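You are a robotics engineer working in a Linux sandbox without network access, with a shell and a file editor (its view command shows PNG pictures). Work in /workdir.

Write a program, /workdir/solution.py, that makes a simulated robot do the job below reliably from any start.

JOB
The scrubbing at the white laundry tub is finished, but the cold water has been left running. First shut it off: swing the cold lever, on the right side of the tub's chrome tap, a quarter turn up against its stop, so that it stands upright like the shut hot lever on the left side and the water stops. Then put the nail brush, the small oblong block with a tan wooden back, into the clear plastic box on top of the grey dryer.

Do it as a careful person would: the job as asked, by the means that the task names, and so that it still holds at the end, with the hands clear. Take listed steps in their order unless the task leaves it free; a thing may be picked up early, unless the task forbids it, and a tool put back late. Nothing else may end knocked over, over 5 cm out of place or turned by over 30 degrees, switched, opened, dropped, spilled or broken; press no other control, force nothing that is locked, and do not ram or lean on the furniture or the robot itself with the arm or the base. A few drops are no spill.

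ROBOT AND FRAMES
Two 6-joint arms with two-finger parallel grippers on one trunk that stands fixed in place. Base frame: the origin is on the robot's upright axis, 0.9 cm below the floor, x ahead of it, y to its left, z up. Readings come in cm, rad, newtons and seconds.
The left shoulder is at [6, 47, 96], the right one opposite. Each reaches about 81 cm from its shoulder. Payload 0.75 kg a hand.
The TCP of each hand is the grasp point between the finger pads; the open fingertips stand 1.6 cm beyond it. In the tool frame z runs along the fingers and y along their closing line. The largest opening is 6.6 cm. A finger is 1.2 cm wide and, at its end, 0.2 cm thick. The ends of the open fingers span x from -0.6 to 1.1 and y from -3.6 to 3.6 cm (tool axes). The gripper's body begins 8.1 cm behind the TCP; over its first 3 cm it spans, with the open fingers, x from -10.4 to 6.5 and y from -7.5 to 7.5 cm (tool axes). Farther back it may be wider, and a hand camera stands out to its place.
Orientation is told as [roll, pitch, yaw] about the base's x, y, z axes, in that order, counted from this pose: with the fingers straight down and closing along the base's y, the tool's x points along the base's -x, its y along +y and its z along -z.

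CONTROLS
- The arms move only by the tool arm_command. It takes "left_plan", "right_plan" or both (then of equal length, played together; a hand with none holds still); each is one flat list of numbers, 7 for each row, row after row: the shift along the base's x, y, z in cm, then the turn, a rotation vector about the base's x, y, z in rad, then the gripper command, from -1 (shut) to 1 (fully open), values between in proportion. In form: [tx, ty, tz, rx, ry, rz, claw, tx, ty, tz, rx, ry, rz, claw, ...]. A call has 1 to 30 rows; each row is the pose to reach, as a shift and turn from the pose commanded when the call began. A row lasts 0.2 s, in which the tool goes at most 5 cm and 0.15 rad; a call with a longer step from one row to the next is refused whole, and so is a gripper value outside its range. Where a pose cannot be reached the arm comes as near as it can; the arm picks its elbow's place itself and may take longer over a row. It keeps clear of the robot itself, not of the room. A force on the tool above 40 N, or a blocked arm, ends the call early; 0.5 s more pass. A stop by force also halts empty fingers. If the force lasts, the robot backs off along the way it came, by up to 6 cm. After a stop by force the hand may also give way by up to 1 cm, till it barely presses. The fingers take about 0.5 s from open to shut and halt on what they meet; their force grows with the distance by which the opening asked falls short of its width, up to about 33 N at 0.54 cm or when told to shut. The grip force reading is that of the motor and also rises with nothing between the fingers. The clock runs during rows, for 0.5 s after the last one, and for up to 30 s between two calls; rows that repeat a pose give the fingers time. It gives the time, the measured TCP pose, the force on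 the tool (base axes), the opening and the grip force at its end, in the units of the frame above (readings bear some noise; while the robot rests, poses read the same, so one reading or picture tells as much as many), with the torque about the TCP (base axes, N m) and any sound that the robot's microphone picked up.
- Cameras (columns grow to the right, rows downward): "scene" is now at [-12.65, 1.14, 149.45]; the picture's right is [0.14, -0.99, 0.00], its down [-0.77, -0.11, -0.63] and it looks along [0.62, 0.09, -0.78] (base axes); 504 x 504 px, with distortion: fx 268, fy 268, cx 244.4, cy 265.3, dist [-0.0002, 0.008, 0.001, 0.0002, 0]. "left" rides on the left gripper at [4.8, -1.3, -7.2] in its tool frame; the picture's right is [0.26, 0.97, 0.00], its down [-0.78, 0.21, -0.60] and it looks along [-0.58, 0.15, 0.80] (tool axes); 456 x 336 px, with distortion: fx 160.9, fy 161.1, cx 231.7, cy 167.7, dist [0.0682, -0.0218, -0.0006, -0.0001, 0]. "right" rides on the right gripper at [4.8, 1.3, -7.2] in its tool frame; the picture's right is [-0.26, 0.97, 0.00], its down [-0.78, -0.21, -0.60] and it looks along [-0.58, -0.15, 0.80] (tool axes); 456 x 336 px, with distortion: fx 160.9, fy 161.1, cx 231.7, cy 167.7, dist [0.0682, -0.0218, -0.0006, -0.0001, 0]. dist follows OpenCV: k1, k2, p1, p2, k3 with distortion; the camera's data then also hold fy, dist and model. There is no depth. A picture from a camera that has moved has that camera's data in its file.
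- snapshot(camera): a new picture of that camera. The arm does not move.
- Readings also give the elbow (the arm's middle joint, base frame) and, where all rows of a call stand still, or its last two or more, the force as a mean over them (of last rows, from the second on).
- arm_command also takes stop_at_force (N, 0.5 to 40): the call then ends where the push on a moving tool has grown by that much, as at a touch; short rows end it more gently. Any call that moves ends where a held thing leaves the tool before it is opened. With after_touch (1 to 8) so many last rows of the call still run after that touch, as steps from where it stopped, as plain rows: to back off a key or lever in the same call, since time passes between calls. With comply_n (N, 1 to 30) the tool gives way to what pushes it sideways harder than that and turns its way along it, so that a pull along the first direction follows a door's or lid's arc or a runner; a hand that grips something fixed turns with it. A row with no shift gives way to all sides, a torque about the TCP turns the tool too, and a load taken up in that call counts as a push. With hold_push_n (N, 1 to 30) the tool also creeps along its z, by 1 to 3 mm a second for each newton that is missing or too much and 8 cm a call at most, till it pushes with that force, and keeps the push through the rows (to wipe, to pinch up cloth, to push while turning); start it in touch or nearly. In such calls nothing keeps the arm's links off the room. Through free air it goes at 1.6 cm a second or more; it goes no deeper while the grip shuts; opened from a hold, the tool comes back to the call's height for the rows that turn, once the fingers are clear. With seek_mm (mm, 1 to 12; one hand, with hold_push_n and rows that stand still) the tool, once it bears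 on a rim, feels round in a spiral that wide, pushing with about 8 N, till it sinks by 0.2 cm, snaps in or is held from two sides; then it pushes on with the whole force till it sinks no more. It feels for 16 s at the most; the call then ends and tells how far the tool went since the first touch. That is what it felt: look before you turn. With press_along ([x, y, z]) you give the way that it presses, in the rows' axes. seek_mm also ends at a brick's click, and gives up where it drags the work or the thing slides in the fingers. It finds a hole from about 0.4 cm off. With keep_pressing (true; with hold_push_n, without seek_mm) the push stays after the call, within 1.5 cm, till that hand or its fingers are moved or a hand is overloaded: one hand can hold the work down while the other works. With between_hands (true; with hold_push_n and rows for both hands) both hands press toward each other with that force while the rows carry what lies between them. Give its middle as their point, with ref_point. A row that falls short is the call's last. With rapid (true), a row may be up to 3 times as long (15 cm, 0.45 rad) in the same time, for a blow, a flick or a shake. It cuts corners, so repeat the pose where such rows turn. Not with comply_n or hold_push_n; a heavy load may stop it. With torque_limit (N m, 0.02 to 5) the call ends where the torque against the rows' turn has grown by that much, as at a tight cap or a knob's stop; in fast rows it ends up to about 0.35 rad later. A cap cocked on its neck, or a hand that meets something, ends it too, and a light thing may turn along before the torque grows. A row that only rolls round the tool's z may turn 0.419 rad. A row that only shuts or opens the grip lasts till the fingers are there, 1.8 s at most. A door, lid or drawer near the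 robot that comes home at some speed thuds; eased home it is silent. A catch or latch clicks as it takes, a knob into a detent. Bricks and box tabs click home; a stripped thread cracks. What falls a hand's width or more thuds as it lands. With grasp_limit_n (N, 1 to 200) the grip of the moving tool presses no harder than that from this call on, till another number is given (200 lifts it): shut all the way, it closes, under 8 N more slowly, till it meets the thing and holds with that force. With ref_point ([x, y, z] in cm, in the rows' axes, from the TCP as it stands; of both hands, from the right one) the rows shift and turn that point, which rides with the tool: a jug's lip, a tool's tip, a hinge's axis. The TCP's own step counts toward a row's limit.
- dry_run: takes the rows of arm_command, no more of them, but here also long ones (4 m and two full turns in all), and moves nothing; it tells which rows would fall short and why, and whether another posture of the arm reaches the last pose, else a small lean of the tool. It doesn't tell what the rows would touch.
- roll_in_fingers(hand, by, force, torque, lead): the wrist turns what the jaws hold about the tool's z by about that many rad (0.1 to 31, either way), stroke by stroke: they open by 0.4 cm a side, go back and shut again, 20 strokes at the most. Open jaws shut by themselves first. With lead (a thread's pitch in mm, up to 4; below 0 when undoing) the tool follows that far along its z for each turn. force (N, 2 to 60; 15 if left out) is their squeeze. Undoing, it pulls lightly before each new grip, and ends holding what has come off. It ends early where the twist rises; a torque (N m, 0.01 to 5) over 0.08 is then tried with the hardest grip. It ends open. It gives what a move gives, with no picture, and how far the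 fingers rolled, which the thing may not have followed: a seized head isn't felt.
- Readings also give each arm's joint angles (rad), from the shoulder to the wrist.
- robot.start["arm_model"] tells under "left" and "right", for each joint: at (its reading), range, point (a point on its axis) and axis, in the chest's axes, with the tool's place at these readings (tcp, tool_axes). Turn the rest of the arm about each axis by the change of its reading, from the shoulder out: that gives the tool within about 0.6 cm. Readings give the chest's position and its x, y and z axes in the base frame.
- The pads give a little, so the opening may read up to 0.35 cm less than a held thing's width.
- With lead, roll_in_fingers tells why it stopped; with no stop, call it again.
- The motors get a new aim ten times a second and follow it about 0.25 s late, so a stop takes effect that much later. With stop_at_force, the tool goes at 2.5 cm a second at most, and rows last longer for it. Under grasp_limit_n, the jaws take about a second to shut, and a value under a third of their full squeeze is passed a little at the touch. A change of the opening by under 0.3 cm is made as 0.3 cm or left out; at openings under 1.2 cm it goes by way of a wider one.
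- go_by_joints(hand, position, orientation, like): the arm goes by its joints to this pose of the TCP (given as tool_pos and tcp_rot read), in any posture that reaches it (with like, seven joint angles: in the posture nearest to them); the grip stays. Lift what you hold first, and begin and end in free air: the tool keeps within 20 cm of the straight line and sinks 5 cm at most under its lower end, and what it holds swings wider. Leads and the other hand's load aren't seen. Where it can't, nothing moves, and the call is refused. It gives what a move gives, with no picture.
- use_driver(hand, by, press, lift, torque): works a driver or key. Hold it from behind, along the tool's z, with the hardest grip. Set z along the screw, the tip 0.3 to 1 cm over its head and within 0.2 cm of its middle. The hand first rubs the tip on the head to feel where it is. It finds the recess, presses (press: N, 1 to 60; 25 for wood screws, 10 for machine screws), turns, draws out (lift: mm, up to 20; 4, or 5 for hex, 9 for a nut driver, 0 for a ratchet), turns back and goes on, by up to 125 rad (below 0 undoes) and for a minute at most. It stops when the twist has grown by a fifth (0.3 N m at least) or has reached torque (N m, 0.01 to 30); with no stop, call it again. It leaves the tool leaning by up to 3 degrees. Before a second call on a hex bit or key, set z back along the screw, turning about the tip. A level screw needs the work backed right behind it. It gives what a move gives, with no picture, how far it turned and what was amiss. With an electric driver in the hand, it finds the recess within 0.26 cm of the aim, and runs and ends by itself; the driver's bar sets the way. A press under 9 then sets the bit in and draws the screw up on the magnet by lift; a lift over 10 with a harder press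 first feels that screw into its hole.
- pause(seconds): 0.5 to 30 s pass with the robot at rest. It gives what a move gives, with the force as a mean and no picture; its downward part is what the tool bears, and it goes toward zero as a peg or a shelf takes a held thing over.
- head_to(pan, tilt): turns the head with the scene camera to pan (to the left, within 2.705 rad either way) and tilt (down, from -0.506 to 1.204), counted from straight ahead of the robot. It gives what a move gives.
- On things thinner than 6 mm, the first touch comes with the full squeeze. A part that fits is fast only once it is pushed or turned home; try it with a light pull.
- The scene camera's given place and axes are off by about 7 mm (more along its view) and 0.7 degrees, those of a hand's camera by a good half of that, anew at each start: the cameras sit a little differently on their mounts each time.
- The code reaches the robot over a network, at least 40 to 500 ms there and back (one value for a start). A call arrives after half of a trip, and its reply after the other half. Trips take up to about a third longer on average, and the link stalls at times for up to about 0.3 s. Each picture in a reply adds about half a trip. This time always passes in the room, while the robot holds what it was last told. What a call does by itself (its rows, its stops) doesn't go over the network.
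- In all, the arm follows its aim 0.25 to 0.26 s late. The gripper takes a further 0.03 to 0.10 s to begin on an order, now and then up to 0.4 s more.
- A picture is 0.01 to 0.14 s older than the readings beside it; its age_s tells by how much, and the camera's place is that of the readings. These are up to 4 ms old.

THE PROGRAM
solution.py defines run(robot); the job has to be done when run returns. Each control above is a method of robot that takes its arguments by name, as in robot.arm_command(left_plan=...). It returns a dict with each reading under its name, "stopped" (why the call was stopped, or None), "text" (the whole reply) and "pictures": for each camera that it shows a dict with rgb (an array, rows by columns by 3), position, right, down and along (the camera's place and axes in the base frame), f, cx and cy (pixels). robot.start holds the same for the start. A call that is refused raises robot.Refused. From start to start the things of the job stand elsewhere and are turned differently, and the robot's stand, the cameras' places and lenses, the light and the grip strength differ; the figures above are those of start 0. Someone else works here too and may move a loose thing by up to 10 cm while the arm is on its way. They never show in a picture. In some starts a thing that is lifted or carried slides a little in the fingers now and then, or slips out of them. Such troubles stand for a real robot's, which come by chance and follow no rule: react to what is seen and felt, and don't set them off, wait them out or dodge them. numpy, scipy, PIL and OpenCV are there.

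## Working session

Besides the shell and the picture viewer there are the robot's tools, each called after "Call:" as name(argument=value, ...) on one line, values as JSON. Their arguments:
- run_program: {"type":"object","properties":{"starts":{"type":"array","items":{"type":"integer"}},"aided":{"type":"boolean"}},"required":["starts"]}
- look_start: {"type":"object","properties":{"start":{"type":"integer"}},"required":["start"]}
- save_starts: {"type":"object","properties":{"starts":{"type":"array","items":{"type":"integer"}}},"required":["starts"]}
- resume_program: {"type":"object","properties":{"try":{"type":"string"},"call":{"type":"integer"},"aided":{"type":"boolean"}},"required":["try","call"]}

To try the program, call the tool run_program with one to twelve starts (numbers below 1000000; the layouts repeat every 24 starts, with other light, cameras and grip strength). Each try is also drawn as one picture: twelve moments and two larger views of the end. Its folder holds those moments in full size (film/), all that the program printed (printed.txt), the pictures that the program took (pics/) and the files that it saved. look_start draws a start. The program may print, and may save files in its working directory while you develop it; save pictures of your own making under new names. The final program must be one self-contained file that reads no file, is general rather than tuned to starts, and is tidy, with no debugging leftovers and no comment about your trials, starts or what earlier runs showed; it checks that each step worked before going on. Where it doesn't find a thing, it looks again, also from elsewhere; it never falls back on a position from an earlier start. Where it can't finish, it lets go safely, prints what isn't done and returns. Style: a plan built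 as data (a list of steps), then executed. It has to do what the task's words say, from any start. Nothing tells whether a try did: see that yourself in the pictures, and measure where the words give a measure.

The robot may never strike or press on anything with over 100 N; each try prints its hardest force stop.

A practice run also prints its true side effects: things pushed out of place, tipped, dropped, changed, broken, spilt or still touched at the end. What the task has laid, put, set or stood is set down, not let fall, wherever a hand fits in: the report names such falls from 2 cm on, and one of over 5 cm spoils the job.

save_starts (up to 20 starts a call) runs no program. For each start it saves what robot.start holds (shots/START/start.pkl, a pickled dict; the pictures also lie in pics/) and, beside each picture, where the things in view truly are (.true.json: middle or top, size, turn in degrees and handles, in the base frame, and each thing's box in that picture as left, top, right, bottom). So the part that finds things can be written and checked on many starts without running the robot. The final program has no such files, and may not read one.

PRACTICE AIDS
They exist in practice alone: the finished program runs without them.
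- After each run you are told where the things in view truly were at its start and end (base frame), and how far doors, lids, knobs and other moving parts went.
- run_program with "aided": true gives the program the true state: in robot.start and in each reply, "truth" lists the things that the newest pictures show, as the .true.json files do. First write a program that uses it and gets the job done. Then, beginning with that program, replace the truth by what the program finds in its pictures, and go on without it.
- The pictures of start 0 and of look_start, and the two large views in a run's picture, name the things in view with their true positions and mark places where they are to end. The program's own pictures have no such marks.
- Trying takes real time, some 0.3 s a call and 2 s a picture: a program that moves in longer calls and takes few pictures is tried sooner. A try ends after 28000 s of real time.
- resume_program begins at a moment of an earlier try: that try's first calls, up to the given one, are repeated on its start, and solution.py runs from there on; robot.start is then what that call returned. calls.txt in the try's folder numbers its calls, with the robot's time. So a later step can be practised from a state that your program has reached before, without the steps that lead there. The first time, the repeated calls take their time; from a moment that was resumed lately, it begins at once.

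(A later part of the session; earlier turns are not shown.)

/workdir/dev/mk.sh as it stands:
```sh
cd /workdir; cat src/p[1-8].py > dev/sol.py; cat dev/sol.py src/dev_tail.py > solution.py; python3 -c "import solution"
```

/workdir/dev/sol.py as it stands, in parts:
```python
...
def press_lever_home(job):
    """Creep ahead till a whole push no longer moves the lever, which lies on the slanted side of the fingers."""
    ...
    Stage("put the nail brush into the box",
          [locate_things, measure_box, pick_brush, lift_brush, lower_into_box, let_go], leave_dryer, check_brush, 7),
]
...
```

```bash
cd /workdir && ls runs | tail -12; cat dev/lv.sh; for r in $(ls runs | grep '^020' | head -5); do echo == $r; awk '/STEP press_lever_home/,/STEP look_at_lever/' runs/$r/dbg.txt | cut -c1-190; done
```

```text
019_start51
019_start53
020_start50
020_start52
020_start54
020_start56
020_start57
020_start58
020_start59
020_start71
020_start73
020_start79
# condensed lever log
awk '/STEP lift_lever/{p=1} /STEP leave_tap/{p=0} p' runs/$1/dbg.txt | python3 -c "
import sys,re
out=[];F=''
for l in sys.stdin:
    l=l.strip()
    if l.startswith(('arm','go_')): m=re.search(r'F \[(.*?)\]',l); F=('J' if l[0]=='g' else '')+','.join(str(round(float(x))) for x in m[1].split(','))+('!'+re.search(r'at (\d+) N',l)[1] if 'passed' in l else '')
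    elif l.startswith('TIP'): out.append('(%s)%s'%(','.join('%.1f'%float(x) for x in re.findall(r'-?\d+\.\d*',l)),F))
    elif l.startswith(('STEP lift','FAIL check','= lever','= water')): out.append(('\n' if 'lift' in l else '')+l[:22])
    elif l.startswith('STEP press'): out.append('||')
print(' '.join(out))"
== 020_start50
STEP press_lever_home
   arm r 18 t 81.9 [ 79.78 -45.01  97.11] F [-27.2, 0.5, 4.5] op 0.0 
    TIP [-0.42  1.54  5.13]
   arm r 18 t 86.0 [ 80.51 -44.89  97.26] F [-23.9, -1.3, 4.9] op 0.0 
    TIP [0.31 1.64 5.29]
   arm r 18 t 90.2 [ 81.24 -44.79  97.3 ] F [-29.7, 0.5, 6.5] op 0.0 
    TIP [1.04 1.73 5.33]
   arm r 18 t 92.5 [ 81.41 -44.61  97.31] F [1.7, 0.2, 0.8] op 0.0 STOP stopped in row 9 (right hand): the force on the tool changed by as much as was asked; the 
    TIP [1.21 1.91 5.34]
   go_ r 0 t 93.3 [ 81.41 -44.58  97.32] F [0.7, -0.9, 0.2] op 0.0 
    TIP [1.21 1.94 5.35]
   arm r 18 t 97.2 [ 81.72 -43.97  97.76] F [-0.8, -0.6, 2.7] op 0.0 STOP stopped in row 17 (right hand): the force on the tool passed its limit at 64 N (the readin
    TIP [1.53 2.57 5.8 ]
STEP look_at_lever
== 020_start52
STEP press_lever_home
   arm r 18 t 56.5 [ 72.43 -21.79  97.82] F [-23.3, -2.3, 2.9] op 0.0 
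    TIP [-1.09  2.23  5.23]
   arm r 18 t 61.0 [ 72.98 -21.77  97.99] F [-23.4, -2.1, 4.4] op 0.0 
    TIP [-0.55  2.27  5.41]
   arm r 18 t 65.7 [ 73.56 -21.77  98.18] F [-24.9, 0.9, 3.9] op 0.0 
    TIP [0.02 2.29 5.61]
   arm r 18 t 70.2 [ 74.16 -21.76  98.26] F [-22.3, 3.4, 7.1] op 0.0 
    TIP [0.61 2.31 5.7 ]
   arm r 18 t 74.7 [ 74.65 -21.84  98.21] F [-23.7, 4.4, 9.4] op 0.0 
    TIP [1.1  2.25 5.68]
   arm r 18 t 76.7 [ 74.78 -21.69  98.18] F [-2.0, -0.1, -0.4] op 0.0 STOP stopped in row 5 (right hand): the force on the tool changed by as much as was asked; the 
    TIP [1.22 2.4  5.64]
   go_ r 0 t 77.9 [ 74.76 -21.72  98.1 ] F [8.9, 3.3, 0.2] op 0.0 
    TIP [1.21 2.37 5.57]
   arm r 18 t 82.4 [ 74.87 -21.54  98.  ] F [-29.3, -7.1, 4.8] op 0.0 
    TIP [1.3  2.57 5.47]
STEP look_at_lever
== 020_start54
STEP press_lever_home
   arm r 18 t 70.6 [ 79.84 -35.69  96.3 ] F [-29.6, -3.2, 5.8] op 0.0 
    TIP [-0.49  1.8   5.16]
   arm r 18 t 75.0 [ 80.41 -35.57  96.43] F [-26.0, -1.4, 5.6] op 0.0 
    TIP [0.07 1.93 5.29]
   arm r 18 t 79.3 [ 81.03 -35.51  96.61] F [3.9, 0.4, 0.1] op 0.0 STOP stopped in row 18 (right hand): the force on the tool changed by as much as was asked; the
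    TIP [0.69 2.   5.48]
   go_ r 0 t 80.3 [ 81.03 -35.5   96.62] F [2.4, 0.0, 1.6] op 0.0 
    TIP [0.69 2.01 5.49]
   arm r 18 t 84.4 [ 81.13 -34.63  97.07] F [5.6, 0.8, 2.6] op 0.0 STOP stopped in row 16 (right hand): the force on the tool passed its limit at 67 N (the readin
    TIP [0.77 2.92 5.94]
STEP look_at_lever
== 020_start56
STEP press_lever_home
   arm r 18 t 46.8 [ 76.31 -33.57  95.86] F [-22.6, 2.9, 5.7] op 0.0 
    TIP [-0.77  2.24  5.33]
   arm r 18 t 51.1 [ 76.86 -33.65  96.02] F [-27.8, 1.7, 5.4] op 0.0 
    TIP [-0.22  2.22  5.5 ]
   arm r 18 t 55.3 [ 77.48 -33.73  95.96] F [-24.8, 4.5, 9.0] op 0.0 
    TIP [0.4  2.2  5.45]
   arm r 18 t 58.5 [ 77.8  -33.72  96.05] F [-4.1, -2.2, 1.6] op 0.0 STOP stopped in row 13 (right hand): the force on the tool changed by as much as was asked; the
    TIP [0.71 2.24 5.55]
   go_ r 0 t 59.3 [ 77.81 -33.7   96.06] F [5.6, 0.2, 1.4] op 0.0 
    TIP [0.72 2.26 5.56]
   arm r 18 t 63.5 [ 78.06 -33.39  96.05] F [-31.2, -1.4, 6.9] op 0.0 
    TIP [0.93 2.61 5.56]
STEP look_at_lever
== 020_start57
STEP press_lever_home
   arm r 18 t 47.8 [ 75.72 -28.62  94.89] F [-26.8, -1.8, 5.1] op 0.0 
    TIP [-0.7   2.    5.13]
   arm r 18 t 52.1 [ 76.24 -28.64  94.99] F [-28.2, -1.6, 3.7] op 0.0 
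    TIP [-0.18  2.    5.23]
   arm r 18 t 55.1 [ 76.52 -28.59  95.04] F [0.2, 0.1, -0.3] op 0.0 STOP stopped in row 12 (right hand): the force on the tool changed by as much as was asked; the
    TIP [0.09 2.06 5.28]
   go_ r 0 t 56.0 [ 76.51 -28.55  95.04] F [-3.6, -1.9, 0.9] op 0.0 
    TIP [0.08 2.1  5.28]
   arm r 18 t 60.3 [ 76.84 -28.27  95.49] F [-30.1, -4.9, 5.0] op 0.0 
    TIP [0.39 2.41 5.74]
STEP look_at_lever
```

```bash
cd /workdir && for r in 020_start79 020_start55; do echo == $r; awk '/STEP let_go/,/STEP check_brush/' runs/$r/dbg.txt | cut -c1-200; done
```

```text
== 020_start79
STEP let_go
   arm l 4 t 175.7 [66.34 14.87 88.42] F [-29.0, 18.7, 1.7] op 4.56 
STEP leave_dryer
   arm l 30 t 180.5 [66.08 15.   91.12] F [12.1, -8.8, 4.3] op 4.6 STOP stopped in row 21 (left hand): the force on the tool passed its limit at 40 N (the reading
   go_ l 0 t 181.6 [66.11 14.96 91.01] F [14.1, -10.4, 4.0] op 4.6 
   arm l 27 t 187.8 [64.55 16.09 98.88] F [-5.8, 4.0, -8.8] op 4.6 
    err [-1.79  1.22  0.25] reach 61.4
   arm l 30 t 193.6 [ 63.57  15.73 100.36] F [-20.1, 13.8, -6.6] op 4.6 STOP stopped in row 25 (left hand): the force on the tool passed its limit at 40 N (the reading
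   go_ l 0 t 194.6 [ 63.57  15.73 100.37] F [-2.6, 1.4, -0.3] op 4.6 
   arm l 30 t 196.2 [ 63.35  15.73 101.52] F [-18.2, 12.3, -4.8] op 4.6 STOP stopped in row 4 (left hand): the force on the tool passed its limit at 40 N (the readings
   go_ l 0 t 197.2 [ 63.35  15.71 101.52] F [-2.2, 0.6, 2.0] op 4.6 
   arm l 30 t 204.1 [ 61.51  15.91 103.25] F [4.9, -3.4, 5.6] op 4.6 
   arm l 30 t 210.9 [ 59.92  15.71 105.53] F [16.8, -12.1, 0.6] op 4.6 
   arm l 4 t 212.5 [ 59.77  15.75 104.68] F [6.1, -5.6, 8.0] op 4.6 
    err [ 0.01 -0.19 -0.61] reach 58.1
   go_ l 0 t 214.4 [ 50.71  55.98 109.63] F [20.9, 2.4, 8.8] op 4.6 
   go_ l 0 t 216.2 [ 22.4   66.43 112.48] F [9.0, 9.3, 8.3] op 4.6 
   arm l 4 t 218.1 [ 22.26  66.35 112.43] F [7.5, 10.1, 5.8] op 6.59 
STEP check_brush
== 020_start55awk: fatal: cannot open file `runs/020_start55/dbg.txt' for reading: No such file or directory
```

```bash
cd /workdir && cat > dev/af.py <<'E'
import glob,re,sys,numpy as np
for d in sorted(sum([glob.glob('runs/%s*'%p) for p in sys.argv[1:]],[])):
    t=open(d+'/dbg.txt').read()
    for seg in re.findall(r'STEP press_lever_home(.*?)STEP',t,re.S):
        L=[l.strip() for l in seg.strip().split('\n')]
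        calls=[(L[i],np.array([float(x) for x in re.findall(r'-?\d+\.\d*',L[i+1])])) for i in range(0,len(L)-1,2)]
        out=[]
        for (a,pa),(b,pb) in zip(calls,calls[1:]):
            if a.startswith('go_'):
                m=re.search(r'row (\d+).*at (\d+) N',b)
                out.append('%s %s F%s'%((pb-pa).round(2),m.groups() if m else '',re.search(r'F (\[.*?\])',b)[1]))
        print(d[5:],' | '.join(out))
E
python3 dev/af.py 016 017 018 019 020; ls runs/020_start54; grep -i -m3 "limit" runs/020_start54/calls.txt | cut -c1-600
```

```text
017_start34 [0.21 0.06 0.5 ] ('13', '40') F[-0.3, -1.4, 0.8]
017_start36 [0.15 0.21 0.16]  F[-32.9, -5.6, 3.2]
017_start37 [0.13 0.19 0.21]  F[-28.9, -4.7, 3.9]
017_start47 [0.18 0.18 0.16] ('13', '40') F[4.7, 0.3, 0.2]
017_start49 [0.1  0.13 0.32]  F[-26.2, -2.5, 3.4]
017_start55 [0.19 0.02 0.26]  F[-36.5, -2.0, 4.5] | [ 0.05  0.1  -0.04] ('13', '40') F[0.8, -0.3, -0.6]
018_start36 [0.17 0.17 0.4 ]  F[-30.6, -4.9, 3.5]
018_start49 [0.18 0.22 0.34]  F[-29.2, -2.6, 3.8]
019_start38 [0.13 0.08 0.24]  F[-29.3, -7.7, 4.5]
019_start39 [0.17 0.1  0.16] ('14', '40') F[1.3, -0.6, 0.6]
019_start40 [ 0.12 -0.01  0.14] ('14', '40') F[3.6, -0.3, 1.3]
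019_start41 [0.23 0.24 0.43] ('14', '40') F[4.0, 0.2, -0.5]
019_start42 [ 0.12 -0.05  0.08] ('13', '40') F[-8.6, -2.6, 2.5]
019_start43 [0.17 0.09 0.26] ('13', '40') F[6.9, -0.3, 0.1]
019_start44 [0.17 0.24 0.29]  F[-29.1, -2.3, 3.6]
019_start45 [0.26 0.18 0.56] ('14', '40') F[2.1, 0.3, 2.0]
019_start46 [0.34 0.25 0.23]  F[-33.1, 1.9, 4.5]
019_start48 [0.09 0.08 0.13]  F[-35.9, -9.2, 4.8]
019_start51 [0.11 0.09 0.05] ('13', '40') F[2.1, -0.2, 2.0]
019_start53 [0.13 0.14 0.04] ('14', '40') F[3.6, 0.2, -0.1]
020_start50 [0.32 0.63 0.45] ('17', '64') F[-0.8, -0.6, 2.7]
020_start52 [ 0.09  0.2  -0.1 ]  F[-29.3, -7.1, 4.8]
020_start54 [0.08 0.91 0.45] ('16', '67') F[5.6, 0.8, 2.6]
020_start56 [0.21 0.35 0.  ]  F[-31.2, -1.4, 6.9]
020_start57 [0.31 0.31 0.46]  F[-30.1, -4.9, 5.0]
020_start58 [ 0.08  0.76 -0.37] ('15', '60') F[-21.0, -1.7, 4.4]
020_start59 [0.25 0.35 0.15]  F[-27.9, -4.1, 5.7]
020_start71 [0.29 0.3  0.35]  F[-33.7, -3.1, 4.3]
020_start73 [0.18 0.28 0.2 ]  F[-28.1, -2.1, 6.6]
020_start79 [0.34 0.04 0.13]  F[-27.8, -0.5, 1.7] | [-0.12  0.67  0.04] ('13', '61') F[-18.8, -0.1, 3.6]
calls.txt
dbg.txt
film
film.png
log.pkl
pics
printed.txt
solution.py
```

```bash
cd /workdir && diff runs/019_start53/solution.py runs/020_start54/solution.py; cat runs/020_start54/printed.txt; cat runs/019_start53/printed.txt; sed -n 30,50p runs/020_start54/calls.txt | cut -c1-300
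```

```text
517c517
<     def set_fingers(self, opening, **options):
---
>     def set_fingers(self, opening):
520c520
<         self.send([self.aim] * 4, **options)
---
>         self.send([self.aim] * 4)
594c594
< SEEN_ROOM, SEEN_BOX, SEEN_BRUSH = 0.5, 0.45, 0.33  # the least qualities of a fit that count as found
---
> SEEN_ROOM, SEEN_BOX, SEEN_BRUSH, SEEN_THROUGH_BOX = 0.5, 0.45, 0.33, 0.23  # the least qualities of a fit that count as found
599d598
< GRIP_FORCE = 200.0
736c735
<     for _ in range(9):
---
>     for _ in range(10):
741,743c740,744
<         creep = job.hub.R @ [0.05, -0.05 * (before[1] > 1.8), -0.04 * (before[2] > 5.5)]
<         whole = arm.send([arm.aim.shifted(creep * row) for row in range(1, 15)])
<         if (whole or afresh) and (tip_place(job) - before) @ [1, -0.9 * (tip_place(job)[1] > before[1]), 0] < 0.15:
---
>         creep = job.hub.R @ [0.04, -0.03 * (before[1] > 1.8), -0.04 * (before[2] > 5.5)]
>         limit = {} if afresh else {"stop_at_force": 9.0}  # from rest, the joints' friction alone would pass it
>         whole = arm.send([arm.aim.shifted(creep * row) for row in range(1, 19)], **limit)
>         ahead, aside, _ = tip_place(job) - before
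>         if (whole or afresh) and ahead - 0.9 * max(aside, 0) < 0.15:
766,767c767,768
<     back_off_tap(job)
<     if tip_place(job)[0] > -14:
---
>     if job.room and tip_place(job)[0] > -14:
>         back_off_tap(job)
792,793c793
<         job.box, box_quality = find_box(view, job.room)
<         job.brush, brush_quality = find_brush(view, job.room)
---
>         (box, box_quality), (brush, brush_quality) = find_box(view, job.room), find_brush(view, job.room)
794a795
>             job.box, job.brush = box, brush
799,801c800,802
< def follow_box(job):
<     """Look whether the box, perhaps partly hidden by the arm, has clearly been moved; if so, note its new place."""
<     view, known = job.look(), job.box
---
> def follow_box(job, view):
>     """Whether the box, perhaps partly hidden, has clearly been moved; if so, note its new place."""
>     known = job.box
803,809c804,808
<     if np.cos(box.yaw - known.yaw) < 0:
<         box = box @ Pose(R=turn(yaw=np.pi))
<     staying = sharpen(lambda rows, gap: filled_box_fit(view, level(np.r_[known.p, known.yaw] + np.tanh(rows) * [1, 1, 0, 0.15]), gap),
<                       np.zeros(4), np.ones(4), [1.2])[1]
<     if quality > max(staying + 0.1, 0.35) and known.distance(box) < 13:
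<         job.box = box
<     return job.box is box
---
>     nearby = np.r_[known.p, known.yaw] + grid(np.linspace(-1, 1, 9), np.linspace(-1, 1, 9), [0], np.linspace(-0.15, 0.15, 7))
>     moved = quality > max(filled_box_fit(view, level(nearby), 1.2).max() + 0.1, 0.35) and known.distance(box) < 13
>     if moved:
>         job.box = box if np.cos(box.yaw - known.yaw) > 0 else box @ Pose(R=turn(yaw=np.pi))
>     return moved
835c834
<     if follow_box(job):
---
>     if follow_box(job, job.look()):
863c862
<     arm.set_fingers(0, grasp_limit_n=GRIP_FORCE)
---
>     arm.set_fingers(0)
902c901
<             if any([check_hold(job), follow_box(job)]):
---
>             if any([check_hold(job), follow_box(job, job.look())]):
917c916
<     """Lay the held brush on a free spot of the dryer. If it hangs aslant, it is laid over on its lower end."""
---
>     """Lower the held brush onto a free spot of the dryer, as level as the hand can hold it."""
919,920c918
<     block = arm.pose @ job.grip.inverse()
<     if block.points(BLOCK)[:, 2].min() < floor + 1:
---
>     if arm.pose.p[2] < raised(job, arm.pose, floor, 1.0).p[2]:
924d921
<     arm.move(raised(job, arm.pose, floor, CARRY_HEIGHT + 0.5), step=1.5, free=False)
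926a924
>     arm.move(raised(job, arm.pose, floor, CARRY_HEIGHT + 0.5), step=1.5, free=False)
928,937c926
<     tool = raised(job, tool, floor, -0.2)
<     arm.move(tool, step=1.0, free=False)
<     block = tool @ job.grip.inverse()
<     corner = min(block.points(BLOCK), key=lambda point: point[2])
<     rising = block.R[:, 0] * np.sign(block.R[2, 0])
<     spin = unit(np.cross(UP, rising)) * np.arcsin(rising[2])
<     pad = tool.point(PAD) - corner
<     arm.set_fingers(0, grasp_limit_n=4.0)
<     arm.take_stock()
<     arm.follow([tool.shifted(Rotation.from_rotvec(t * spin).apply(pad) - pad) for t in np.linspace(0, 1, 14)])
---
>     arm.move(raised(job, tool, floor, -0.2), step=1.0, free=False)
957,959c946,954
<     locate_things(job)
<     if (abs(job.box.inverse().point(job.brush.p)[:2]) > [6.3, 4.8]).any():
<         raise Failed("the brush does not lie in the box")
---
>     for view in dryer_views(job) if job.box else ():
>         follow_box(job, view)
>         brush, quality = find_brush(view, job.room)
>         inside = (abs(job.box.inverse().point(brush.p)[:2]) < [6.3, 4.8]).all()
>         if inside and quality > SEEN_THROUGH_BOX:
>             return
>         if quality > SEEN_BRUSH:
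>             break
>     raise Failed("the brush is not seen in the box")
Done: the cold water is off and the nail brush lies in the box.
Done: the cold water is off and the nail brush lies in the box.
30 62.5 s arm_command
31 64.3 s arm_command
32 66.1 s arm_command
33 70.6 s arm_command
34 75.0 s arm_command
35 79.3 s arm_command
36 80.3 s go_by_joints
37 84.4 s arm_command
38 85.4 s go_by_joints
39 92.2 s arm_command
40 93.8 s arm_command
41 100.7 s arm_command
42 107.5 s arm_command
43 109.9 s arm_command
44 111.9 s arm_command
45 112.2 s snapshot
46 114.2 s arm_command
47 115.9 s go_by_joints
48 116.2 s snapshot
49 116.7 s snapshot
50 121.4 s go_by_joints
```

```bash
cd /workdir && for r in $(ls runs | grep -E '^0(19|20)'); do echo -n "$r "; sh dev/lv.sh $r | tr -d '\n' | sed 's/.*||//' | awk '{n=NF; s=""; for(i=(n>9?n-9:1);i<=n;i++) s=s" "$i; print s}'; done
```

```text
019_start38  (-1.0,2.1,5.0)-24,-3,5 (-0.5,2.1,5.2)-26,-1,4 (-0.0,2.1,5.2)-26,0,6 (0.1,2.2,5.2)-13,1,5!59 (0.1,2.3,5.2)J0,0,2 (0.2,2.3,5.4)-29,-8,4 = lever_lean -0.01
019_start39  (-0.7,2.1,5.3)-28,-1,5 (-0.4,2.1,5.4)-26,2,6 (0.1,2.1,5.5)-30,3,6 (0.5,2.3,5.3)1,0,4!67 (0.5,2.4,5.3)J-4,1,2 (0.6,2.5,5.5)1,-1,1!40 = lever_lean 0.04
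019_start40  (-0.8,1.9,5.3)-26,1,3 (-0.2,1.9,5.5)-28,3,5 (0.5,1.9,5.7)-24,7,8 (1.0,1.9,5.8)-25,9,11 (1.2,2.2,5.4)-28,-2,6!62 (1.1,2.3,5.4)J5,0,1 (1.3,2.3,5.5)4,0,1!40 = lever_lean 0.11
019_start41  (-0.6,1.8,5.2)-27,-2,4 (0.1,1.9,5.3)-30,-2,4 (0.4,2.1,5.3)-10,0,5!60 (0.4,2.1,5.2)J8,0,0 (0.6,2.3,5.7)4,0,0!40 = lever_lean 0.00
019_start42  (-0.9,2.0,5.0)-28,-2,5 (-0.3,2.0,5.2)-29,1,5 (0.1,2.0,5.3)-32,2,5 (0.1,2.0,5.3)6,4,2!68 (0.1,2.1,5.3)J0,2,2 (0.2,2.1,5.4)-9,-3,2!40 = lever_lean 0.03
019_start43  (-0.8,1.9,5.5)-27,-1,6 (-0.2,2.0,5.7)-26,0,8 (0.4,2.0,5.9)-24,4,11 (0.9,2.0,5.9)-35,2,14 (0.8,2.3,4.9)-15,-2,3!60 (0.8,2.4,4.9)J-6,-1,2 (0.9,2.5,5.1)7,0,0!40 = lever_lean 0.07
019_start44  (-1.0,2.4,5.4)-24,2,5 (-0.5,2.4,5.5)-25,4,4 (0.0,2.5,5.6)-26,5,4 (0.6,2.4,5.6)-23,9,7 (0.9,2.7,5.4)-26,-1,5!59 (0.9,2.8,5.5)J2,0,2 (1.1,3.0,5.8)-29,-2,4 = lever_lean 0.02
019_start45  (-0.6,1.9,5.2)-27,0,5 (-0.1,1.9,5.2)-27,0,5 (0.4,2.1,5.2)-9,2,6!65 (0.3,2.2,5.0)J-6,-1,2 (0.6,2.3,5.5)2,0,2!40 = lever_lean -0.03
019_start46  (-0.4,1.6,5.4)-29,1,4 (0.3,1.7,5.5)-30,1,5 (1.0,1.9,5.4)-30,1,6 (1.4,2.3,4.8)-21,1,5!64 (1.4,2.3,4.9)J6,0,1 (1.7,2.6,5.1)-33,2,4 = lever_lean 0.03
019_start48  (-0.6,2.2,5.5)-26,0,5 (-0.1,2.2,5.5)-27,1,5 (0.5,2.2,5.7)-26,5,7 (0.9,2.2,5.7)-28,6,10 (1.0,2.4,5.5)-31,-6,8!61 (0.9,2.5,5.5)J3,0,0 (1.0,2.6,5.7)-36,-9,5 = lever_lean 0.02
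019_start51  (-0.7,1.9,5.0)-27,2,5 (-0.3,1.9,5.1)-30,4,5 (-0.1,2.0,5.0)-12,2,4!54 (-0.1,2.1,5.0)J-3,0,0 (-0.0,2.2,5.0)2,0,2!40 = lever_lean -0.02
019_start53  (-0.9,2.2,5.4)-27,-1,4 (-0.4,2.2,5.5)-24,2,5 (0.1,2.2,5.6)-27,3,5 (0.5,2.3,5.7)-2,1,4!63 (0.5,2.4,5.5)J13,2,0 (0.6,2.5,5.6)4,0,0!40 = lever_lean -0.03
020_start50  (-0.4,1.5,5.1)-27,0,4 (0.3,1.6,5.3)-24,-1,5 (1.0,1.7,5.3)-30,0,6 (1.2,1.9,5.3)2,0,1 (1.2,1.9,5.3)J1,-1,0 (1.5,2.6,5.8)-1,-1,3!64 = lever_lean 0.04
020_start52  (-0.6,2.3,5.4)-23,-2,4 (0.0,2.3,5.6)-25,1,4 (0.6,2.3,5.7)-22,3,7 (1.1,2.2,5.7)-24,4,9 (1.2,2.4,5.6)-2,0,0 (1.2,2.4,5.6)J9,3,0 (1.3,2.6,5.5)-29,-7,5 = lever_lean 0.03
020_start54  (-0.5,1.8,5.2)-30,-3,6 (0.1,1.9,5.3)-26,-1,6 (0.7,2.0,5.5)4,0,0 (0.7,2.0,5.5)J2,0,2 (0.8,2.9,5.9)6,1,3!67 = lever_lean 0.05
020_start56  (-0.8,2.2,5.3)-23,3,6 (-0.2,2.2,5.5)-28,2,5 (0.4,2.2,5.5)-25,4,9 (0.7,2.2,5.5)-4,-2,2 (0.7,2.3,5.6)J6,0,1 (0.9,2.6,5.6)-31,-1,7 = lever_lean 0.04
020_start57  (-0.7,2.0,5.1)-27,-2,5 (-0.2,2.0,5.2)-28,-2,4 (0.1,2.1,5.3)0,0,0 (0.1,2.1,5.3)J-4,-2,1 (0.4,2.4,5.7)-30,-5,5 = lever_lean -0.02
020_start58  (-0.6,2.2,5.3)-25,0,3 (-0.0,2.2,5.4)-26,1,5 (0.6,2.2,5.6)-26,2,4 (1.1,2.2,5.7)3,-1,1 (1.1,2.2,5.7)J5,0,2 (1.1,3.0,5.3)-21,-2,4!60 = lever_lean 0.04
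020_start59  (-0.8,2.2,5.4)-27,-2,2 (-0.2,2.2,5.6)-26,0,4 (0.4,2.2,5.7)-24,4,8 (0.9,2.2,5.5)-25,4,10 (1.2,2.3,5.5)6,1,1 (1.2,2.4,5.5)J-10,-4,0 (1.4,2.7,5.7)-28,-4,6 = lever_lean 0.08
020_start71  (-0.8,2.1,5.4)-27,1,4 (-0.3,2.2,5.6)-28,2,5 (0.5,2.2,5.7)-25,5,9 (1.1,2.1,5.5)-26,6,12 (1.0,2.3,5.1)-17,-1,4!61 (1.0,2.5,5.2)J0,0,-1 (1.3,2.8,5.5)-34,-3,4 = lever_lean 0.07
020_start73  (-0.9,2.2,5.4)-24,-1,5 (-0.5,2.2,5.5)-25,2,6 (0.1,2.2,5.6)-26,2,4 (0.6,2.3,5.6)1,0,1 (0.6,2.3,5.6)J5,1,-1 (0.8,2.6,5.8)-28,-2,7 = lever_lean -0.01
020_start79  (-0.5,1.7,5.6)-24,-1,5 (0.1,1.8,5.1)-4,0,-1 (0.1,1.9,5.0)J-4,1,0 (0.4,1.9,5.2)-28,0,2 (0.8,2.0,5.2)-4,-1,1 (0.8,2.0,5.2)J-2,0,1 (0.7,2.7,5.2)-19,0,4!61 = lever_lean 0.08
```

```bash
cd /workdir && sed -i 's/leave_dryer, check_brush, 7)/leave_dryer, check_brush, 10)/' src/p5.py && sh dev/mk.sh && cp dev/sol.py solution.py && python3 - <<'E'
import ast,collections,re
s=open('/workdir/solution.py').read(); t=ast.parse(s)
c=collections.Counter(re.findall(r'[A-Za-z_]\w*',s))
for n in ast.walk(t):
    if isinstance(n,(ast.FunctionDef,ast.ClassDef)) and c[n.name]<2: print('unused def',n.name)
    if isinstance(n,ast.Name) and isinstance(n.ctx,ast.Store) and c[n.id]<2: print('unused name',n.id)
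    if isinstance(n,ast.Attribute) and isinstance(n.ctx,ast.Store) and c[n.attr]<2: print('unused attr',n.attr)
for f in ast.walk(t):
    if isinstance(f,ast.FunctionDef):
        st={n.id for n in ast.walk(f) if isinstance(n,ast.Name) and isinstance(n.ctx,ast.Store)}|{a.arg for a in f.args.args}
        ld={n.id for n in ast.walk(f) if isinstance(n,ast.Name) and isinstance(n.ctx,ast.Load)}
        if st-ld-{'_','self'}: print(f.name,st-ld)
print(len(s.split('\n')),max(map(len,s.split('\n'))),[w for w in('truth','open(','pickle','start 0','dbg') if w in s])
E
```

```text
unused def run
unused def __matmul__
996 139 []
```

Call:
run_program(starts=[120,121,122,123,124,125,126,127,128,129,130,131])

```text
start 120: the program ran to its end; ended at 314 s after 127 calls; force stops 0; side effects: none; picture: runs/021_start120/film.png
truly, at the start (base frame, cm): cold tap middle [74.3, -23.5, 90.8], turned to 85.0 degrees (shut 0.0, open 85.0); nail brush middle [29.1, 23.0, 86.3], turned -131.0 degrees; food tub middle [51.6, 33.0, 87.6], turned 123.0 degrees; clothes peg middle [41.4, 47.4, 85.0], turned -91.0 degrees
truly, at the end (base frame, cm): cold tap middle [76.3, -23.5, 92.6], turned to -0.0 degrees (shut 0.0, open 85.0); nail brush middle [51.9, 33.1, 86.7], turned 34.0 degrees; food tub middle [51.6, 33.0, 87.6], turned 123.0 degrees; tumble dryer water tank middle [30.1, 67.4, 76.4], slid to 0.0 (shut 0.0, open 20.0); clothes peg middle [41.4, 47.4, 85.0], turned -91.0 degrees; tumble dryer program dial middle [21.5, 49.2, 77.2], turned to 0.0 degrees (shut 0.0, open 315.0)
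truly, parts that move: cold tap turns from 0 (shut) to 85 (open) degrees: 85 at the start, -0 to 85 on the way, -0 at the end; tumble dryer water tank slides from 0 (shut) to 200 (open) mm: 0 at the start, 0 to 0 on the way, 0 at the end; tumble dryer program dial turns from 0 (shut) to 315 (open) degrees: 0 at the start, 0 to 0 on the way, 0 at the end; tap spout turns from 0 (shut) to 60 (open) degrees: 0 at the start, 0 to 0 on the way, -0 at the end; hot tap turns from 0 (shut) to 85 (open) degrees: 0 at the start, 0 to 0 on the way, 0 at the end
lift_brush: stopped in row 6 (left hand): the held thing left the tool; the commanded pose is now the measured one
check_brush: the brush is not seen in the box
Done: the cold water is off and the nail brush lies in the box.

start 121: the program ran to its end; ended at 291 s after 150 calls; force stops 0; side effects: none; picture: runs/021_start121/film.png
truly, at the start (base frame, cm): cold tap middle [75.2, -32.0, 90.3], turned to 85.0 degrees (shut 0.0, open 85.0); nail brush middle [50.5, 22.6, 85.8], turned 113.0 degrees; food tub middle [74.8, 20.2, 87.1], turned -136.0 degrees
truly, at the end (base frame, cm): cold tap middle [77.3, -32.2, 92.1], turned to -0.0 degrees (shut 0.0, open 85.0); nail brush middle [75.2, 21.1, 86.2], turned 145.0 degrees; food tub middle [74.8, 20.3, 87.1], turned -136.0 degrees; tumble dryer water tank middle [38.2, 62.0, 75.9], slid to 0.0 (shut 0.0, open 20.0); tumble dryer program dial middle [28.3, 44.5, 76.7], turned to 0.0 degrees (shut 0.0, open 315.0); tap spout middle [70.1, -25.2, 112.1], turned to -0.0 degrees (shut 0.0, open 60.0)
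truly, parts that move: cold tap turns from 0 (shut) to 85 (open) degrees: 85 at the start, -0 to 85 on the way, -0 at the end; tumble dryer water tank slides from 0 (shut) to 200 (open) mm: 0 at the start, 0 to 0 on the way, 0 at the end; tumble dryer program dial turns from 0 (shut) to 315 (open) degrees: 0 at the start, 0 to 0 on the way, 0 at the end; tap spout turns from 0 (shut) to 60 (open) degrees: 0 at the start, 0 to 0 on the way, -0 at the end; hot tap turns from 0 (shut) to 85 (open) degrees: 0 at the start, 0 to 0 on the way, 0 at the end
pick_brush: the brush is not where it was seen
check_brush: the brush is not seen in the box
lift_brush: stopped in row 6 (left hand): the held thing left the tool; the commanded pose is now the measured one
check_brush: the brush is not seen in the box
Done: the cold water is off and the nail brush lies in the box.

start 122: the program ran to its end; ended at 292 s after 117 calls; force stops 0; side effects: none; picture: runs/021_start122/film.png
truly, at the start (base frame, cm): cold tap middle [79.7, -44.3, 91.6], turned to 85.0 degrees (shut 0.0, open 85.0); nail brush middle [30.4, 16.2, 87.1], turned 160.0 degrees; food tub middle [45.1, 4.9, 88.4], turned -173.0 degrees; clothes peg middle [44.6, 26.0, 85.9], turned -89.0 degrees; tumble dryer water tank middle [32.7, 45.2, 77.3], slid to 0.0 (shut 0.0, open 20.0); tumble dryer program dial middle [24.7, 26.7, 78.1], turned to 0.0 degrees (shut 0.0, open 315.0)
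truly, at the end (base frame, cm): cold tap middle [81.7, -44.3, 93.5], turned to -0.0 degrees (shut 0.0, open 85.0); nail brush middle [51.9, 9.0, 87.5], turned 96.0 degrees; food tub middle [51.0, 8.6, 88.4], turned -174.0 degrees; tap spout middle [73.8, -38.0, 113.4], turned to -0.0 degrees (shut 0.0, open 60.0); tumble dryer water tank middle [32.7, 45.2, 77.3], slid to 0.0 (shut 0.0, open 20.0); washing machine program dial middle [25.7, 91.8, 78.1], turned to 0.0 degrees (shut 0.0, open 315.0)
truly, parts that move: cold tap turns from 0 (shut) to 85 (open) degrees: 85 at the start, -0 to 85 on the way, -0 at the end; tumble dryer water tank slides from 0 (shut) to 200 (open) mm: 0 at the start, 0 to 0 on the way, 0 at the end; tumble dryer program dial turns from 0 (shut) to 315 (open) degrees: 0 at the start, 0 to 0 on the way, 0 at the end; washing machine program dial turns from 0 (shut) to 315 (open) degrees: 0 at the start, 0 to 0 on the way, 0 at the end; tap spout turns from 0 (shut) to 60 (open) degrees: 0 at the start, 0 to 0 on the way, -0 at the end; hot tap turns from 0 (shut) to 85 (open) degrees: 0 at the start, 0 to 0 on the way, 0 at the end; tumble dryer power button slides from 0 (shut) to 2 (open) mm: -0 at the start, -0 to -0 on the way, -0 at the end; tumble dryer start button slides from 0 (shut) to 2 (open) mm: -0 at the start, -0 to -0 on the way, -0 at the end
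measure_box: the box is not where it was seen
check_brush: the brush is not seen in the box
Done: the cold water is off and the nail brush lies in the box.

start 123: the program ran to its end; ended at 308 s after 132 calls; force stops 2, the hardest at 56 N; side effects: none; picture: runs/021_start123/film.png
truly, at the start (base frame, cm): cold tap middle [75.9, -39.9, 91.7], turned to 85.0 degrees (shut 0.0, open 85.0); nail brush middle [36.8, 36.8, 87.2], turned 175.0 degrees; food tub middle [56.0, 23.8, 88.5], turned -32.0 degrees; tumble dryer program dial middle [31.1, 38.0, 78.2], turned to 0.0 degrees (shut 0.0, open 315.0)
truly, at the end (base frame, cm): cold tap middle [77.9, -40.1, 93.6], turned to -0.0 degrees (shut 0.0, open 85.0); nail brush middle [56.7, 23.5, 87.6], turned 58.0 degrees; food tub middle [56.0, 23.8, 88.5], turned -32.0 degrees; tap spout middle [71.0, -32.9, 113.5], turned to -0.0 degrees (shut 0.0, open 60.0); tumble dryer water tank middle [41.5, 55.2, 77.4], slid to 0.0 (shut 0.0, open 20.0)
truly, parts that move: cold tap turns from 0 (shut) to 85 (open) degrees: 85 at the start, -0 to 85 on the way, -0 at the end; tumble dryer program dial turns from 0 (shut) to 315 (open) degrees: 0 at the start, 0 to 0 on the way, 0 at the end; tumble dryer water tank slides from 0 (shut) to 200 (open) mm: 0 at the start, 0 to 0 on the way, 0 at the end; tap spout turns from 0 (shut) to 60 (open) degrees: 0 at the start, 0 to 0 on the way, -0 at the end; hot tap turns from 0 (shut) to 85 (open) degrees: 0 at the start, 0 to 0 on the way, 0 at the end; tumble dryer power button slides from 0 (shut) to 2 (open) mm: -0 at the start, -0 to -0 on the way, -0 at the end; tumble dryer door turns from 0 (shut) to 130 (open) degrees: 0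 at the start, 0 to 0 on the way, 0 at the end
get_ready: it found no way there; nothing moved
check_water: the cold lever does not stand upright against its stop
pick_brush: the brush is not where it was seen
check_brush: the brush is not seen in the box
Done: the cold water is off and the nail brush lies in the box.

start 124: the program ran to its end; ended at 212 s after 89 calls; force stops 0; side effects: none; picture: runs/021_start124/film.png
truly, at the start (base frame, cm): cold tap middle [74.1, -21.7, 91.3], turned to 85.0 degrees (shut 0.0, open 85.0); nail brush middle [40.0, 42.2, 86.7], turned 37.0 degrees; food tub middle [68.5, 26.0, 88.0], turned 18.0 degrees
truly, at the end (base frame, cm): cold tap middle [76.1, -21.7, 93.1], turned to -0.0 degrees (shut 0.0, open 85.0); nail brush middle [68.6, 27.1, 87.1], turned -60.0 degrees; food tub middle [68.5, 26.0, 88.0], turned 18.0 degrees; tumble dryer water tank middle [28.5, 68.5, 76.9], slid to 0.0 (shut 0.0, open 20.0); tumble dryer program dial middle [20.2, 50.2, 77.7], turned to 0.0 degrees (shut 0.0, open 315.0)
truly, parts that move: cold tap turns from 0 (shut) to 85 (open) degrees: 85 at the start, -0 to 85 on the way, -0 at the end; tumble dryer water tank slides from 0 (shut) to 200 (open) mm: 0 at the start, 0 to 0 on the way, 0 at the end; tumble dryer program dial turns from 0 (shut) to 315 (open) degrees: 0 at the start, 0 to 0 on the way, 0 at the end; tap spout turns from 0 (shut) to 60 (open) degrees: 0 at the start, 0 to 0 on the way, 0 at the end; hot tap turns from 0 (shut) to 85 (open) degrees: 0 at the start, 0 to 0 on the way, 0 at the end
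Done: the cold water is off and the nail brush lies in the box.

start 125: the program ran to its end; ended at 163 s after 86 calls; force stops 0; side effects: none; picture: runs/021_start125/film.png
truly, at the start (base frame, cm): cold tap middle [76.5, -30.6, 90.6], turned to 85.0 degrees (shut 0.0, open 85.0); nail brush middle [30.4, 27.2, 86.1], turned -16.0 degrees; food tub middle [56.9, 21.5, 87.4], turned 50.0 degrees; clothes peg middle [45.8, 33.5, 84.9], turned -93.0 degrees; tap spout middle [71.1, -23.9, 112.4], turned to 0.0 degrees (shut 0.0, open 60.0)
truly, at the end (base frame, cm): cold tap middle [78.5, -30.7, 92.5], turned to -0.0 degrees (shut 0.0, open 85.0); nail brush middle [56.9, 21.8, 86.5], turned -40.0 degrees; food tub middle [56.9, 21.5, 87.4], turned 50.0 degrees; tumble dryer water tank middle [35.6, 61.9, 76.3], slid to 0.0 (shut 0.0, open 20.0); tumble dryer program dial middle [26.4, 44.0, 77.1], turned to 0.0 degrees (shut 0.0, open 315.0); tap spout middle [71.1, -23.9, 112.4], turned to 0.0 degrees (shut 0.0, open 60.0)
truly, parts that move: cold tap turns from 0 (shut) to 85 (open) degrees: 85 at the start, -0 to 85 on the way, -0 at the end; tap spout turns from 0 (shut) to 60 (open) degrees: 0 at the start, 0 to 0 on the way, 0 at the end; tumble dryer water tank slides from 0 (shut) to 200 (open) mm: 0 at the start, 0 to 0 on the way, 0 at the end; tumble dryer program dial turns from 0 (shut) to 315 (open) degrees: 0 at the start, 0 to 0 on the way, 0 at the end; hot tap turns from 0 (shut) to 85 (open) degrees: 0 at the start, 0 to 0 on the way, 0 at the end; tumble dryer power button slides from 0 (shut) to 2 (open) mm: -0 at the start, -0 to -0 on the way, -0 at the end; tumble dryer start button slides from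 0 (shut) to 2 (open) mm: -0 at the start, -0 to -0 on the way, -0 at the end
Done: the cold water is off and the nail brush lies in the box.

start 126: the program ran to its end; ended at 304 s after 133 calls; force stops 1, the hardest at 55 N; side effects: none; picture: runs/021_start126/film.png
truly, at the start (base frame, cm): cold tap middle [79.1, -44.1, 92.1], turned to 85.0 degrees (shut 0.0, open 85.0); nail brush middle [45.6, 8.5, 87.6], turned 165.0 degrees; food tub middle [67.4, 6.6, 88.9], turned -105.0 degrees; tumble dryer water tank middle [33.0, 45.9, 77.7], slid to 0.0 (shut 0.0, open 20.0); clothes peg middle [52.2, 22.2, 86.3], turned -90.0 degrees; tumble dryer program dial middle [24.8, 27.5, 78.5], turned to 0.0 degrees (shut 0.0, open 315.0); washing machine start button middle [27.5, 66.5, 76.9], slid to -0.0 (shut 0.0, open 0.2)
truly, at the end (base frame, cm): cold tap middle [81.1, -44.1, 94.0], turned to -0.0 degrees (shut 0.0, open 85.0); nail brush middle [67.3, 6.1, 88.0], turned 158.0 degrees; food tub middle [67.4, 6.6, 88.9], turned -105.0 degrees; tap spout middle [73.3, -37.7, 113.9], turned to 0.0 degrees (shut 0.0, open 60.0); tumble dryer water tank middle [33.0, 45.9, 77.7], slid to 0.0 (shut 0.0, open 20.0); hot tap middle [81.0, -31.3, 94.0], turned to 0.0 degrees (shut 0.0, open 85.0)
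truly, parts that move: cold tap turns from 0 (shut) to 85 (open) degrees: 85 at the start, -0 to 85 on the way, -0 at the end; tumble dryer water tank slides from 0 (shut) to 200 (open) mm: 0 at the start, 0 to 0 on the way, 0 at the end; tumble dryer program dial turns from 0 (shut) to 315 (open) degrees: 0 at the start, 0 to 0 on the way, 0 at the end; washing machine start button slides from 0 (shut) to 2 (open) mm: -0 at the start, -0 to -0 on the way, -0 at the end; washing machine program dial turns from 0 (shut) to 315 (open) degrees: 0 at the start, 0 to 0 on the way, 0 at the end; tap spout turns from 0 (shut) to 60 (open) degrees: 0 at the start, 0 to 0 on the way, 0 at the end; hot tap turns from 0 (shut) to 85 (open) degrees: 0 at the start, 0 to 0 on the way, 0 at the end
pick_brush: the brush is not where it was seen
check_brush: the brush is not seen in the box
Done: the cold water is off and the nail brush lies in the box.

start 127: the program ran to its end; ended at 268 s after 110 calls; force stops 1, the hardest at 60 N; side effects: none; picture: runs/021_start127/film.png
truly, at the start (base frame, cm): cold tap middle [74.4, -35.7, 92.1], turned to 85.0 degrees (shut 0.0, open 85.0); nail brush middle [38.5, 13.7, 87.6], turned 144.0 degrees; food tub middle [67.0, 13.6, 88.9], turned 119.0 degrees
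truly, at the end (base frame, cm): cold tap middle [76.4, -35.9, 94.0], turned to -0.0 degrees (shut 0.0, open 85.0); nail brush middle [60.2, 19.5, 88.0], turned -158.0 degrees; food tub middle [60.2, 19.9, 88.9], turned 118.0 degrees; tap spout middle [69.4, -28.7, 113.9], turned to -0.0 degrees (shut 0.0, open 60.0); tumble dryer water tank middle [38.7, 58.9, 77.7], slid to 0.0 (shut 0.0, open 20.0); tumble dryer program dial middle [28.5, 41.6, 78.5], turned to 0.0 degrees (shut 0.0, open 315.0)
truly, parts that move: cold tap turns from 0 (shut) to 85 (open) degrees: 85 at the start, -0 to 85 on the way, -0 at the end; tumble dryer water tank slides from 0 (shut) to 200 (open) mm: 0 at the start, 0 to 0 on the way, 0 at the end; tumble dryer program dial turns from 0 (shut) to 315 (open) degrees: 0 at the start, 0 to 0 on the way, 0 at the end; tap spout turns from 0 (shut) to 60 (open) degrees: 0 at the start, 0 to 0 on the way, -0 at the end; hot tap turns from 0 (shut) to 85 (open) degrees: 0 at the start, 0 to 0 on the way, 0 at the end
measure_box: the box is not where it was seen
check_brush: the brush is not seen in the box
Done: the cold water is off and the nail brush lies in the box.

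start 128: the program ran to its end; ended at 328 s after 126 calls; force stops 2, the hardest at 55 N; side effects: none; picture: runs/021_start128/film.png
truly, at the start (base frame, cm): cold tap middle [76.2, -33.2, 90.5], turned to 85.0 degrees (shut 0.0, open 85.0); nail brush middle [32.6, 16.7, 86.0], turned 75.0 degrees; food tub middle [55.0, 17.1, 87.3], turned 136.0 degrees; tumble dryer start button middle [27.5, 17.2, 75.3], slid to -0.0 (shut 0.0, open 0.2); clothes peg middle [44.0, 36.3, 84.7], turned -95.0 degrees
truly, at the end (base frame, cm): cold tap middle [78.2, -33.4, 92.3], turned to -0.0 degrees (shut 0.0, open 85.0); nail brush middle [55.5, 16.6, 86.4], turned 47.0 degrees; food tub middle [55.0, 17.1, 87.3], turned 136.0 degrees; tap spout middle [71.1, -26.4, 112.3], turned to 0.0 degrees (shut 0.0, open 60.0); tumble dryer water tank middle [38.9, 60.7, 76.1], slid to 0.0 (shut 0.0, open 20.0); tumble dryer program dial middle [29.0, 43.2, 76.9], turned to 0.0 degrees (shut 0.0, open 315.0)
truly, parts that move: cold tap turns from 0 (shut) to 85 (open) degrees: 85 at the start, -0 to 85 on the way, -0 at the end; tumble dryer start button slides from 0 (shut) to 2 (open) mm: -0 at the start, -0 to -0 on the way, -0 at the end; tumble dryer water tank slides from 0 (shut) to 200 (open) mm: 0 at the start, 0 to 0 on the way, 0 at the end; tumble dryer program dial turns from 0 (shut) to 315 (open) degrees: 0 at the start, 0 to 0 on the way, 0 at the end; tap spout turns from 0 (shut) to 60 (open) degrees: 0 at the start, 0 to 0 on the way, 0 at the end; hot tap turns from 0 (shut) to 85 (open) degrees: 0 at the start, 0 to 0 on the way, 0 at the end
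pick_brush: the brush is not where it was seen
check_brush: the brush is not seen in the box
Done: the cold water is off and the nail brush lies in the box.

start 129: the program ran to its end; ended at 563 s after 235 calls; force stops 1, the hardest at 58 N; side effects: none; picture: runs/021_start129/film.png
truly, at the start (base frame, cm): cold tap middle [74.9, -29.7, 90.9], turned to 85.0 degrees (shut 0.0, open 85.0); nail brush middle [33.3, 25.1, 86.4], turned 95.0 degrees; food tub middle [54.2, 22.5, 87.7], turned 25.0 degrees; tap spout middle [69.4, -23.1, 112.7], turned to 0.0 degrees (shut 0.0, open 60.0)
truly, at the end (base frame, cm): cold tap middle [76.9, -29.7, 92.7], turned to -0.0 degrees (shut 0.0, open 85.0); nail brush middle [57.2, 23.3, 86.9], turned 110.0 degrees; food tub middle [57.9, 23.4, 87.7], turned 19.0 degrees; tumble dryer water tank middle [32.8, 62.3, 76.5], slid to 0.0 (shut 0.0, open 20.0); clothes peg middle [44.0, 48.7, 85.1], turned -92.0 degrees; tumble dryer program dial middle [23.9, 44.3, 77.3], turned to 0.0 degrees (shut 0.0, open 315.0); tap spout middle [69.4, -23.1, 112.7], turned to -0.0 degrees (shut 0.0, open 60.0)
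truly, parts that move: cold tap turns from 0 (shut) to 85 (open) degrees: 85 at the start, -0 to 85 on the way, -0 at the end; tap spout turns from 0 (shut) to 60 (open) degrees: 0 at the start, 0 to 0 on the way, -0 at the end; tumble dryer water tank slides from 0 (shut) to 200 (open) mm: 0 at the start, 0 to 0 on the way, 0 at the end; tumble dryer program dial turns from 0 (shut) to 315 (open) degrees: 0 at the start, 0 to 0 on the way, 0 at the end; hot tap turns from 0 (shut) to 85 (open) degrees: 0 at the start, 0 to 0 on the way, 0 at the end
pick_brush: the brush is not where it was seen
check_brush: the brush is not seen in the box
lift_brush: stopped in row 8 (left hand): the held thing left the tool; the commanded pose is now the measured one
check_brush: the brush is not seen in the box
lower_into_box: stopped in row 8 (left hand): the held thing left the tool; the commanded pose is now the measured one
check_brush: the brush is not seen in the box
lower_into_box: stopped in row 6 (left hand): the held thing left the tool; the commanded pose is now the measured one
check_brush: the brush is not seen in the box
Done: the cold water is off and the nail brush lies in the box.

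start 130: the program ran to its end; ended at 200 s after 93 calls; force stops 1, the hardest at 49 N; side effects: nail brush was let fall 2 cm into its place; picture: runs/021_start130/film.png
truly, at the start (base frame, cm): cold tap middle [76.2, -33.7, 91.0], turned to 85.0 degrees (shut 0.0, open 85.0); nail brush middle [38.8, 22.3, 86.5], turned 52.0 degrees; food tub middle [70.1, 16.3, 87.8], turned -175.0 degrees
truly, at the end (base frame, cm): cold tap middle [78.3, -33.7, 92.8], turned to -0.0 degrees (shut 0.0, open 85.0); nail brush middle [70.6, 16.5, 86.9], turned 139.0 degrees; food tub middle [70.0, 16.3, 87.8], turned -175.0 degrees; tumble dryer water tank middle [32.4, 57.4, 76.6], slid to 0.0 (shut 0.0, open 20.0); tap spout middle [70.6, -27.2, 112.8], turned to -0.0 degrees (shut 0.0, open 60.0); tumble dryer program dial middle [23.8, 39.3, 77.4], turned to 0.0 degrees (shut 0.0, open 315.0)
truly, parts that move: cold tap turns from 0 (shut) to 85 (open) degrees: 85 at the start, -0 to 85 on the way, -0 at the end; tumble dryer water tank slides from 0 (shut) to 200 (open) mm: 0 at the start, 0 to 0 on the way, 0 at the end; tumble dryer program dial turns from 0 (shut) to 315 (open) degrees: 0 at the start, 0 to 0 on the way, 0 at the end; tap spout turns from 0 (shut) to 60 (open) degrees: 0 at the start, 0 to 0 on the way, -0 at the end; hot tap turns from 0 (shut) to 85 (open) degrees: 0 at the start, 0 to 0 on the way, 0 at the end
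Done: the cold water is off and the nail brush lies in the box.

start 131: the program ran to its end; ended at 249 s after 116 calls; force stops 0; side effects: none; picture: runs/021_start131/film.png
truly, at the start (base frame, cm): cold tap middle [75.5, -27.7, 90.4], turned to 85.0 degrees (shut 0.0, open 85.0); nail brush middle [28.8, 27.7, 85.9], turned -74.0 degrees; food tub middle [50.0, 25.2, 87.2], turned 32.0 degrees; clothes peg middle [39.9, 40.4, 84.7], turned -93.0 degrees
truly, at the end (base frame, cm): cold tap middle [77.5, -27.8, 92.3], turned to -0.0 degrees (shut 0.0, open 85.0); nail brush middle [50.1, 25.2, 86.3], turned -58.0 degrees; food tub middle [50.0, 25.2, 87.2], turned 32.0 degrees; tumble dryer water tank middle [34.2, 64.5, 76.1], slid to 0.0 (shut 0.0, open 20.0); tumble dryer program dial middle [25.1, 46.6, 76.9], turned to 0.0 degrees (shut 0.0, open 315.0); clothes peg middle [39.9, 40.4, 84.7], turned -93.0 degrees; tap spout middle [70.0, -21.1, 112.2], turned to -0.0 degrees (shut 0.0, open 60.0)
truly, parts that move: cold tap turns from 0 (shut) to 85 (open) degrees: 85 at the start, -0 to 85 on the way, -0 at the end; tumble dryer water tank slides from 0 (shut) to 200 (open) mm: 0 at the start, 0 to 0 on the way, 0 at the end; tumble dryer program dial turns from 0 (shut) to 315 (open) degrees: 0 at the start, 0 to 0 on the way, 0 at the end; tap spout turns from 0 (shut) to 60 (open) degrees: 0 at the start, 0 to 0 on the way, -0 at the end; hot tap turns from 0 (shut) to 85 (open) degrees: 0 at the start, 0 to 0 on the way, 0 at the end; tumble dryer power button slides from 0 (shut) to 2 (open) mm: -0 at the start, -0 to -0 on the way, -0 at the end
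pick_brush: the brush is not where it was seen
check_brush: the brush is not seen in the box
Done: the cold water is off and the nail brush lies in the box.
```

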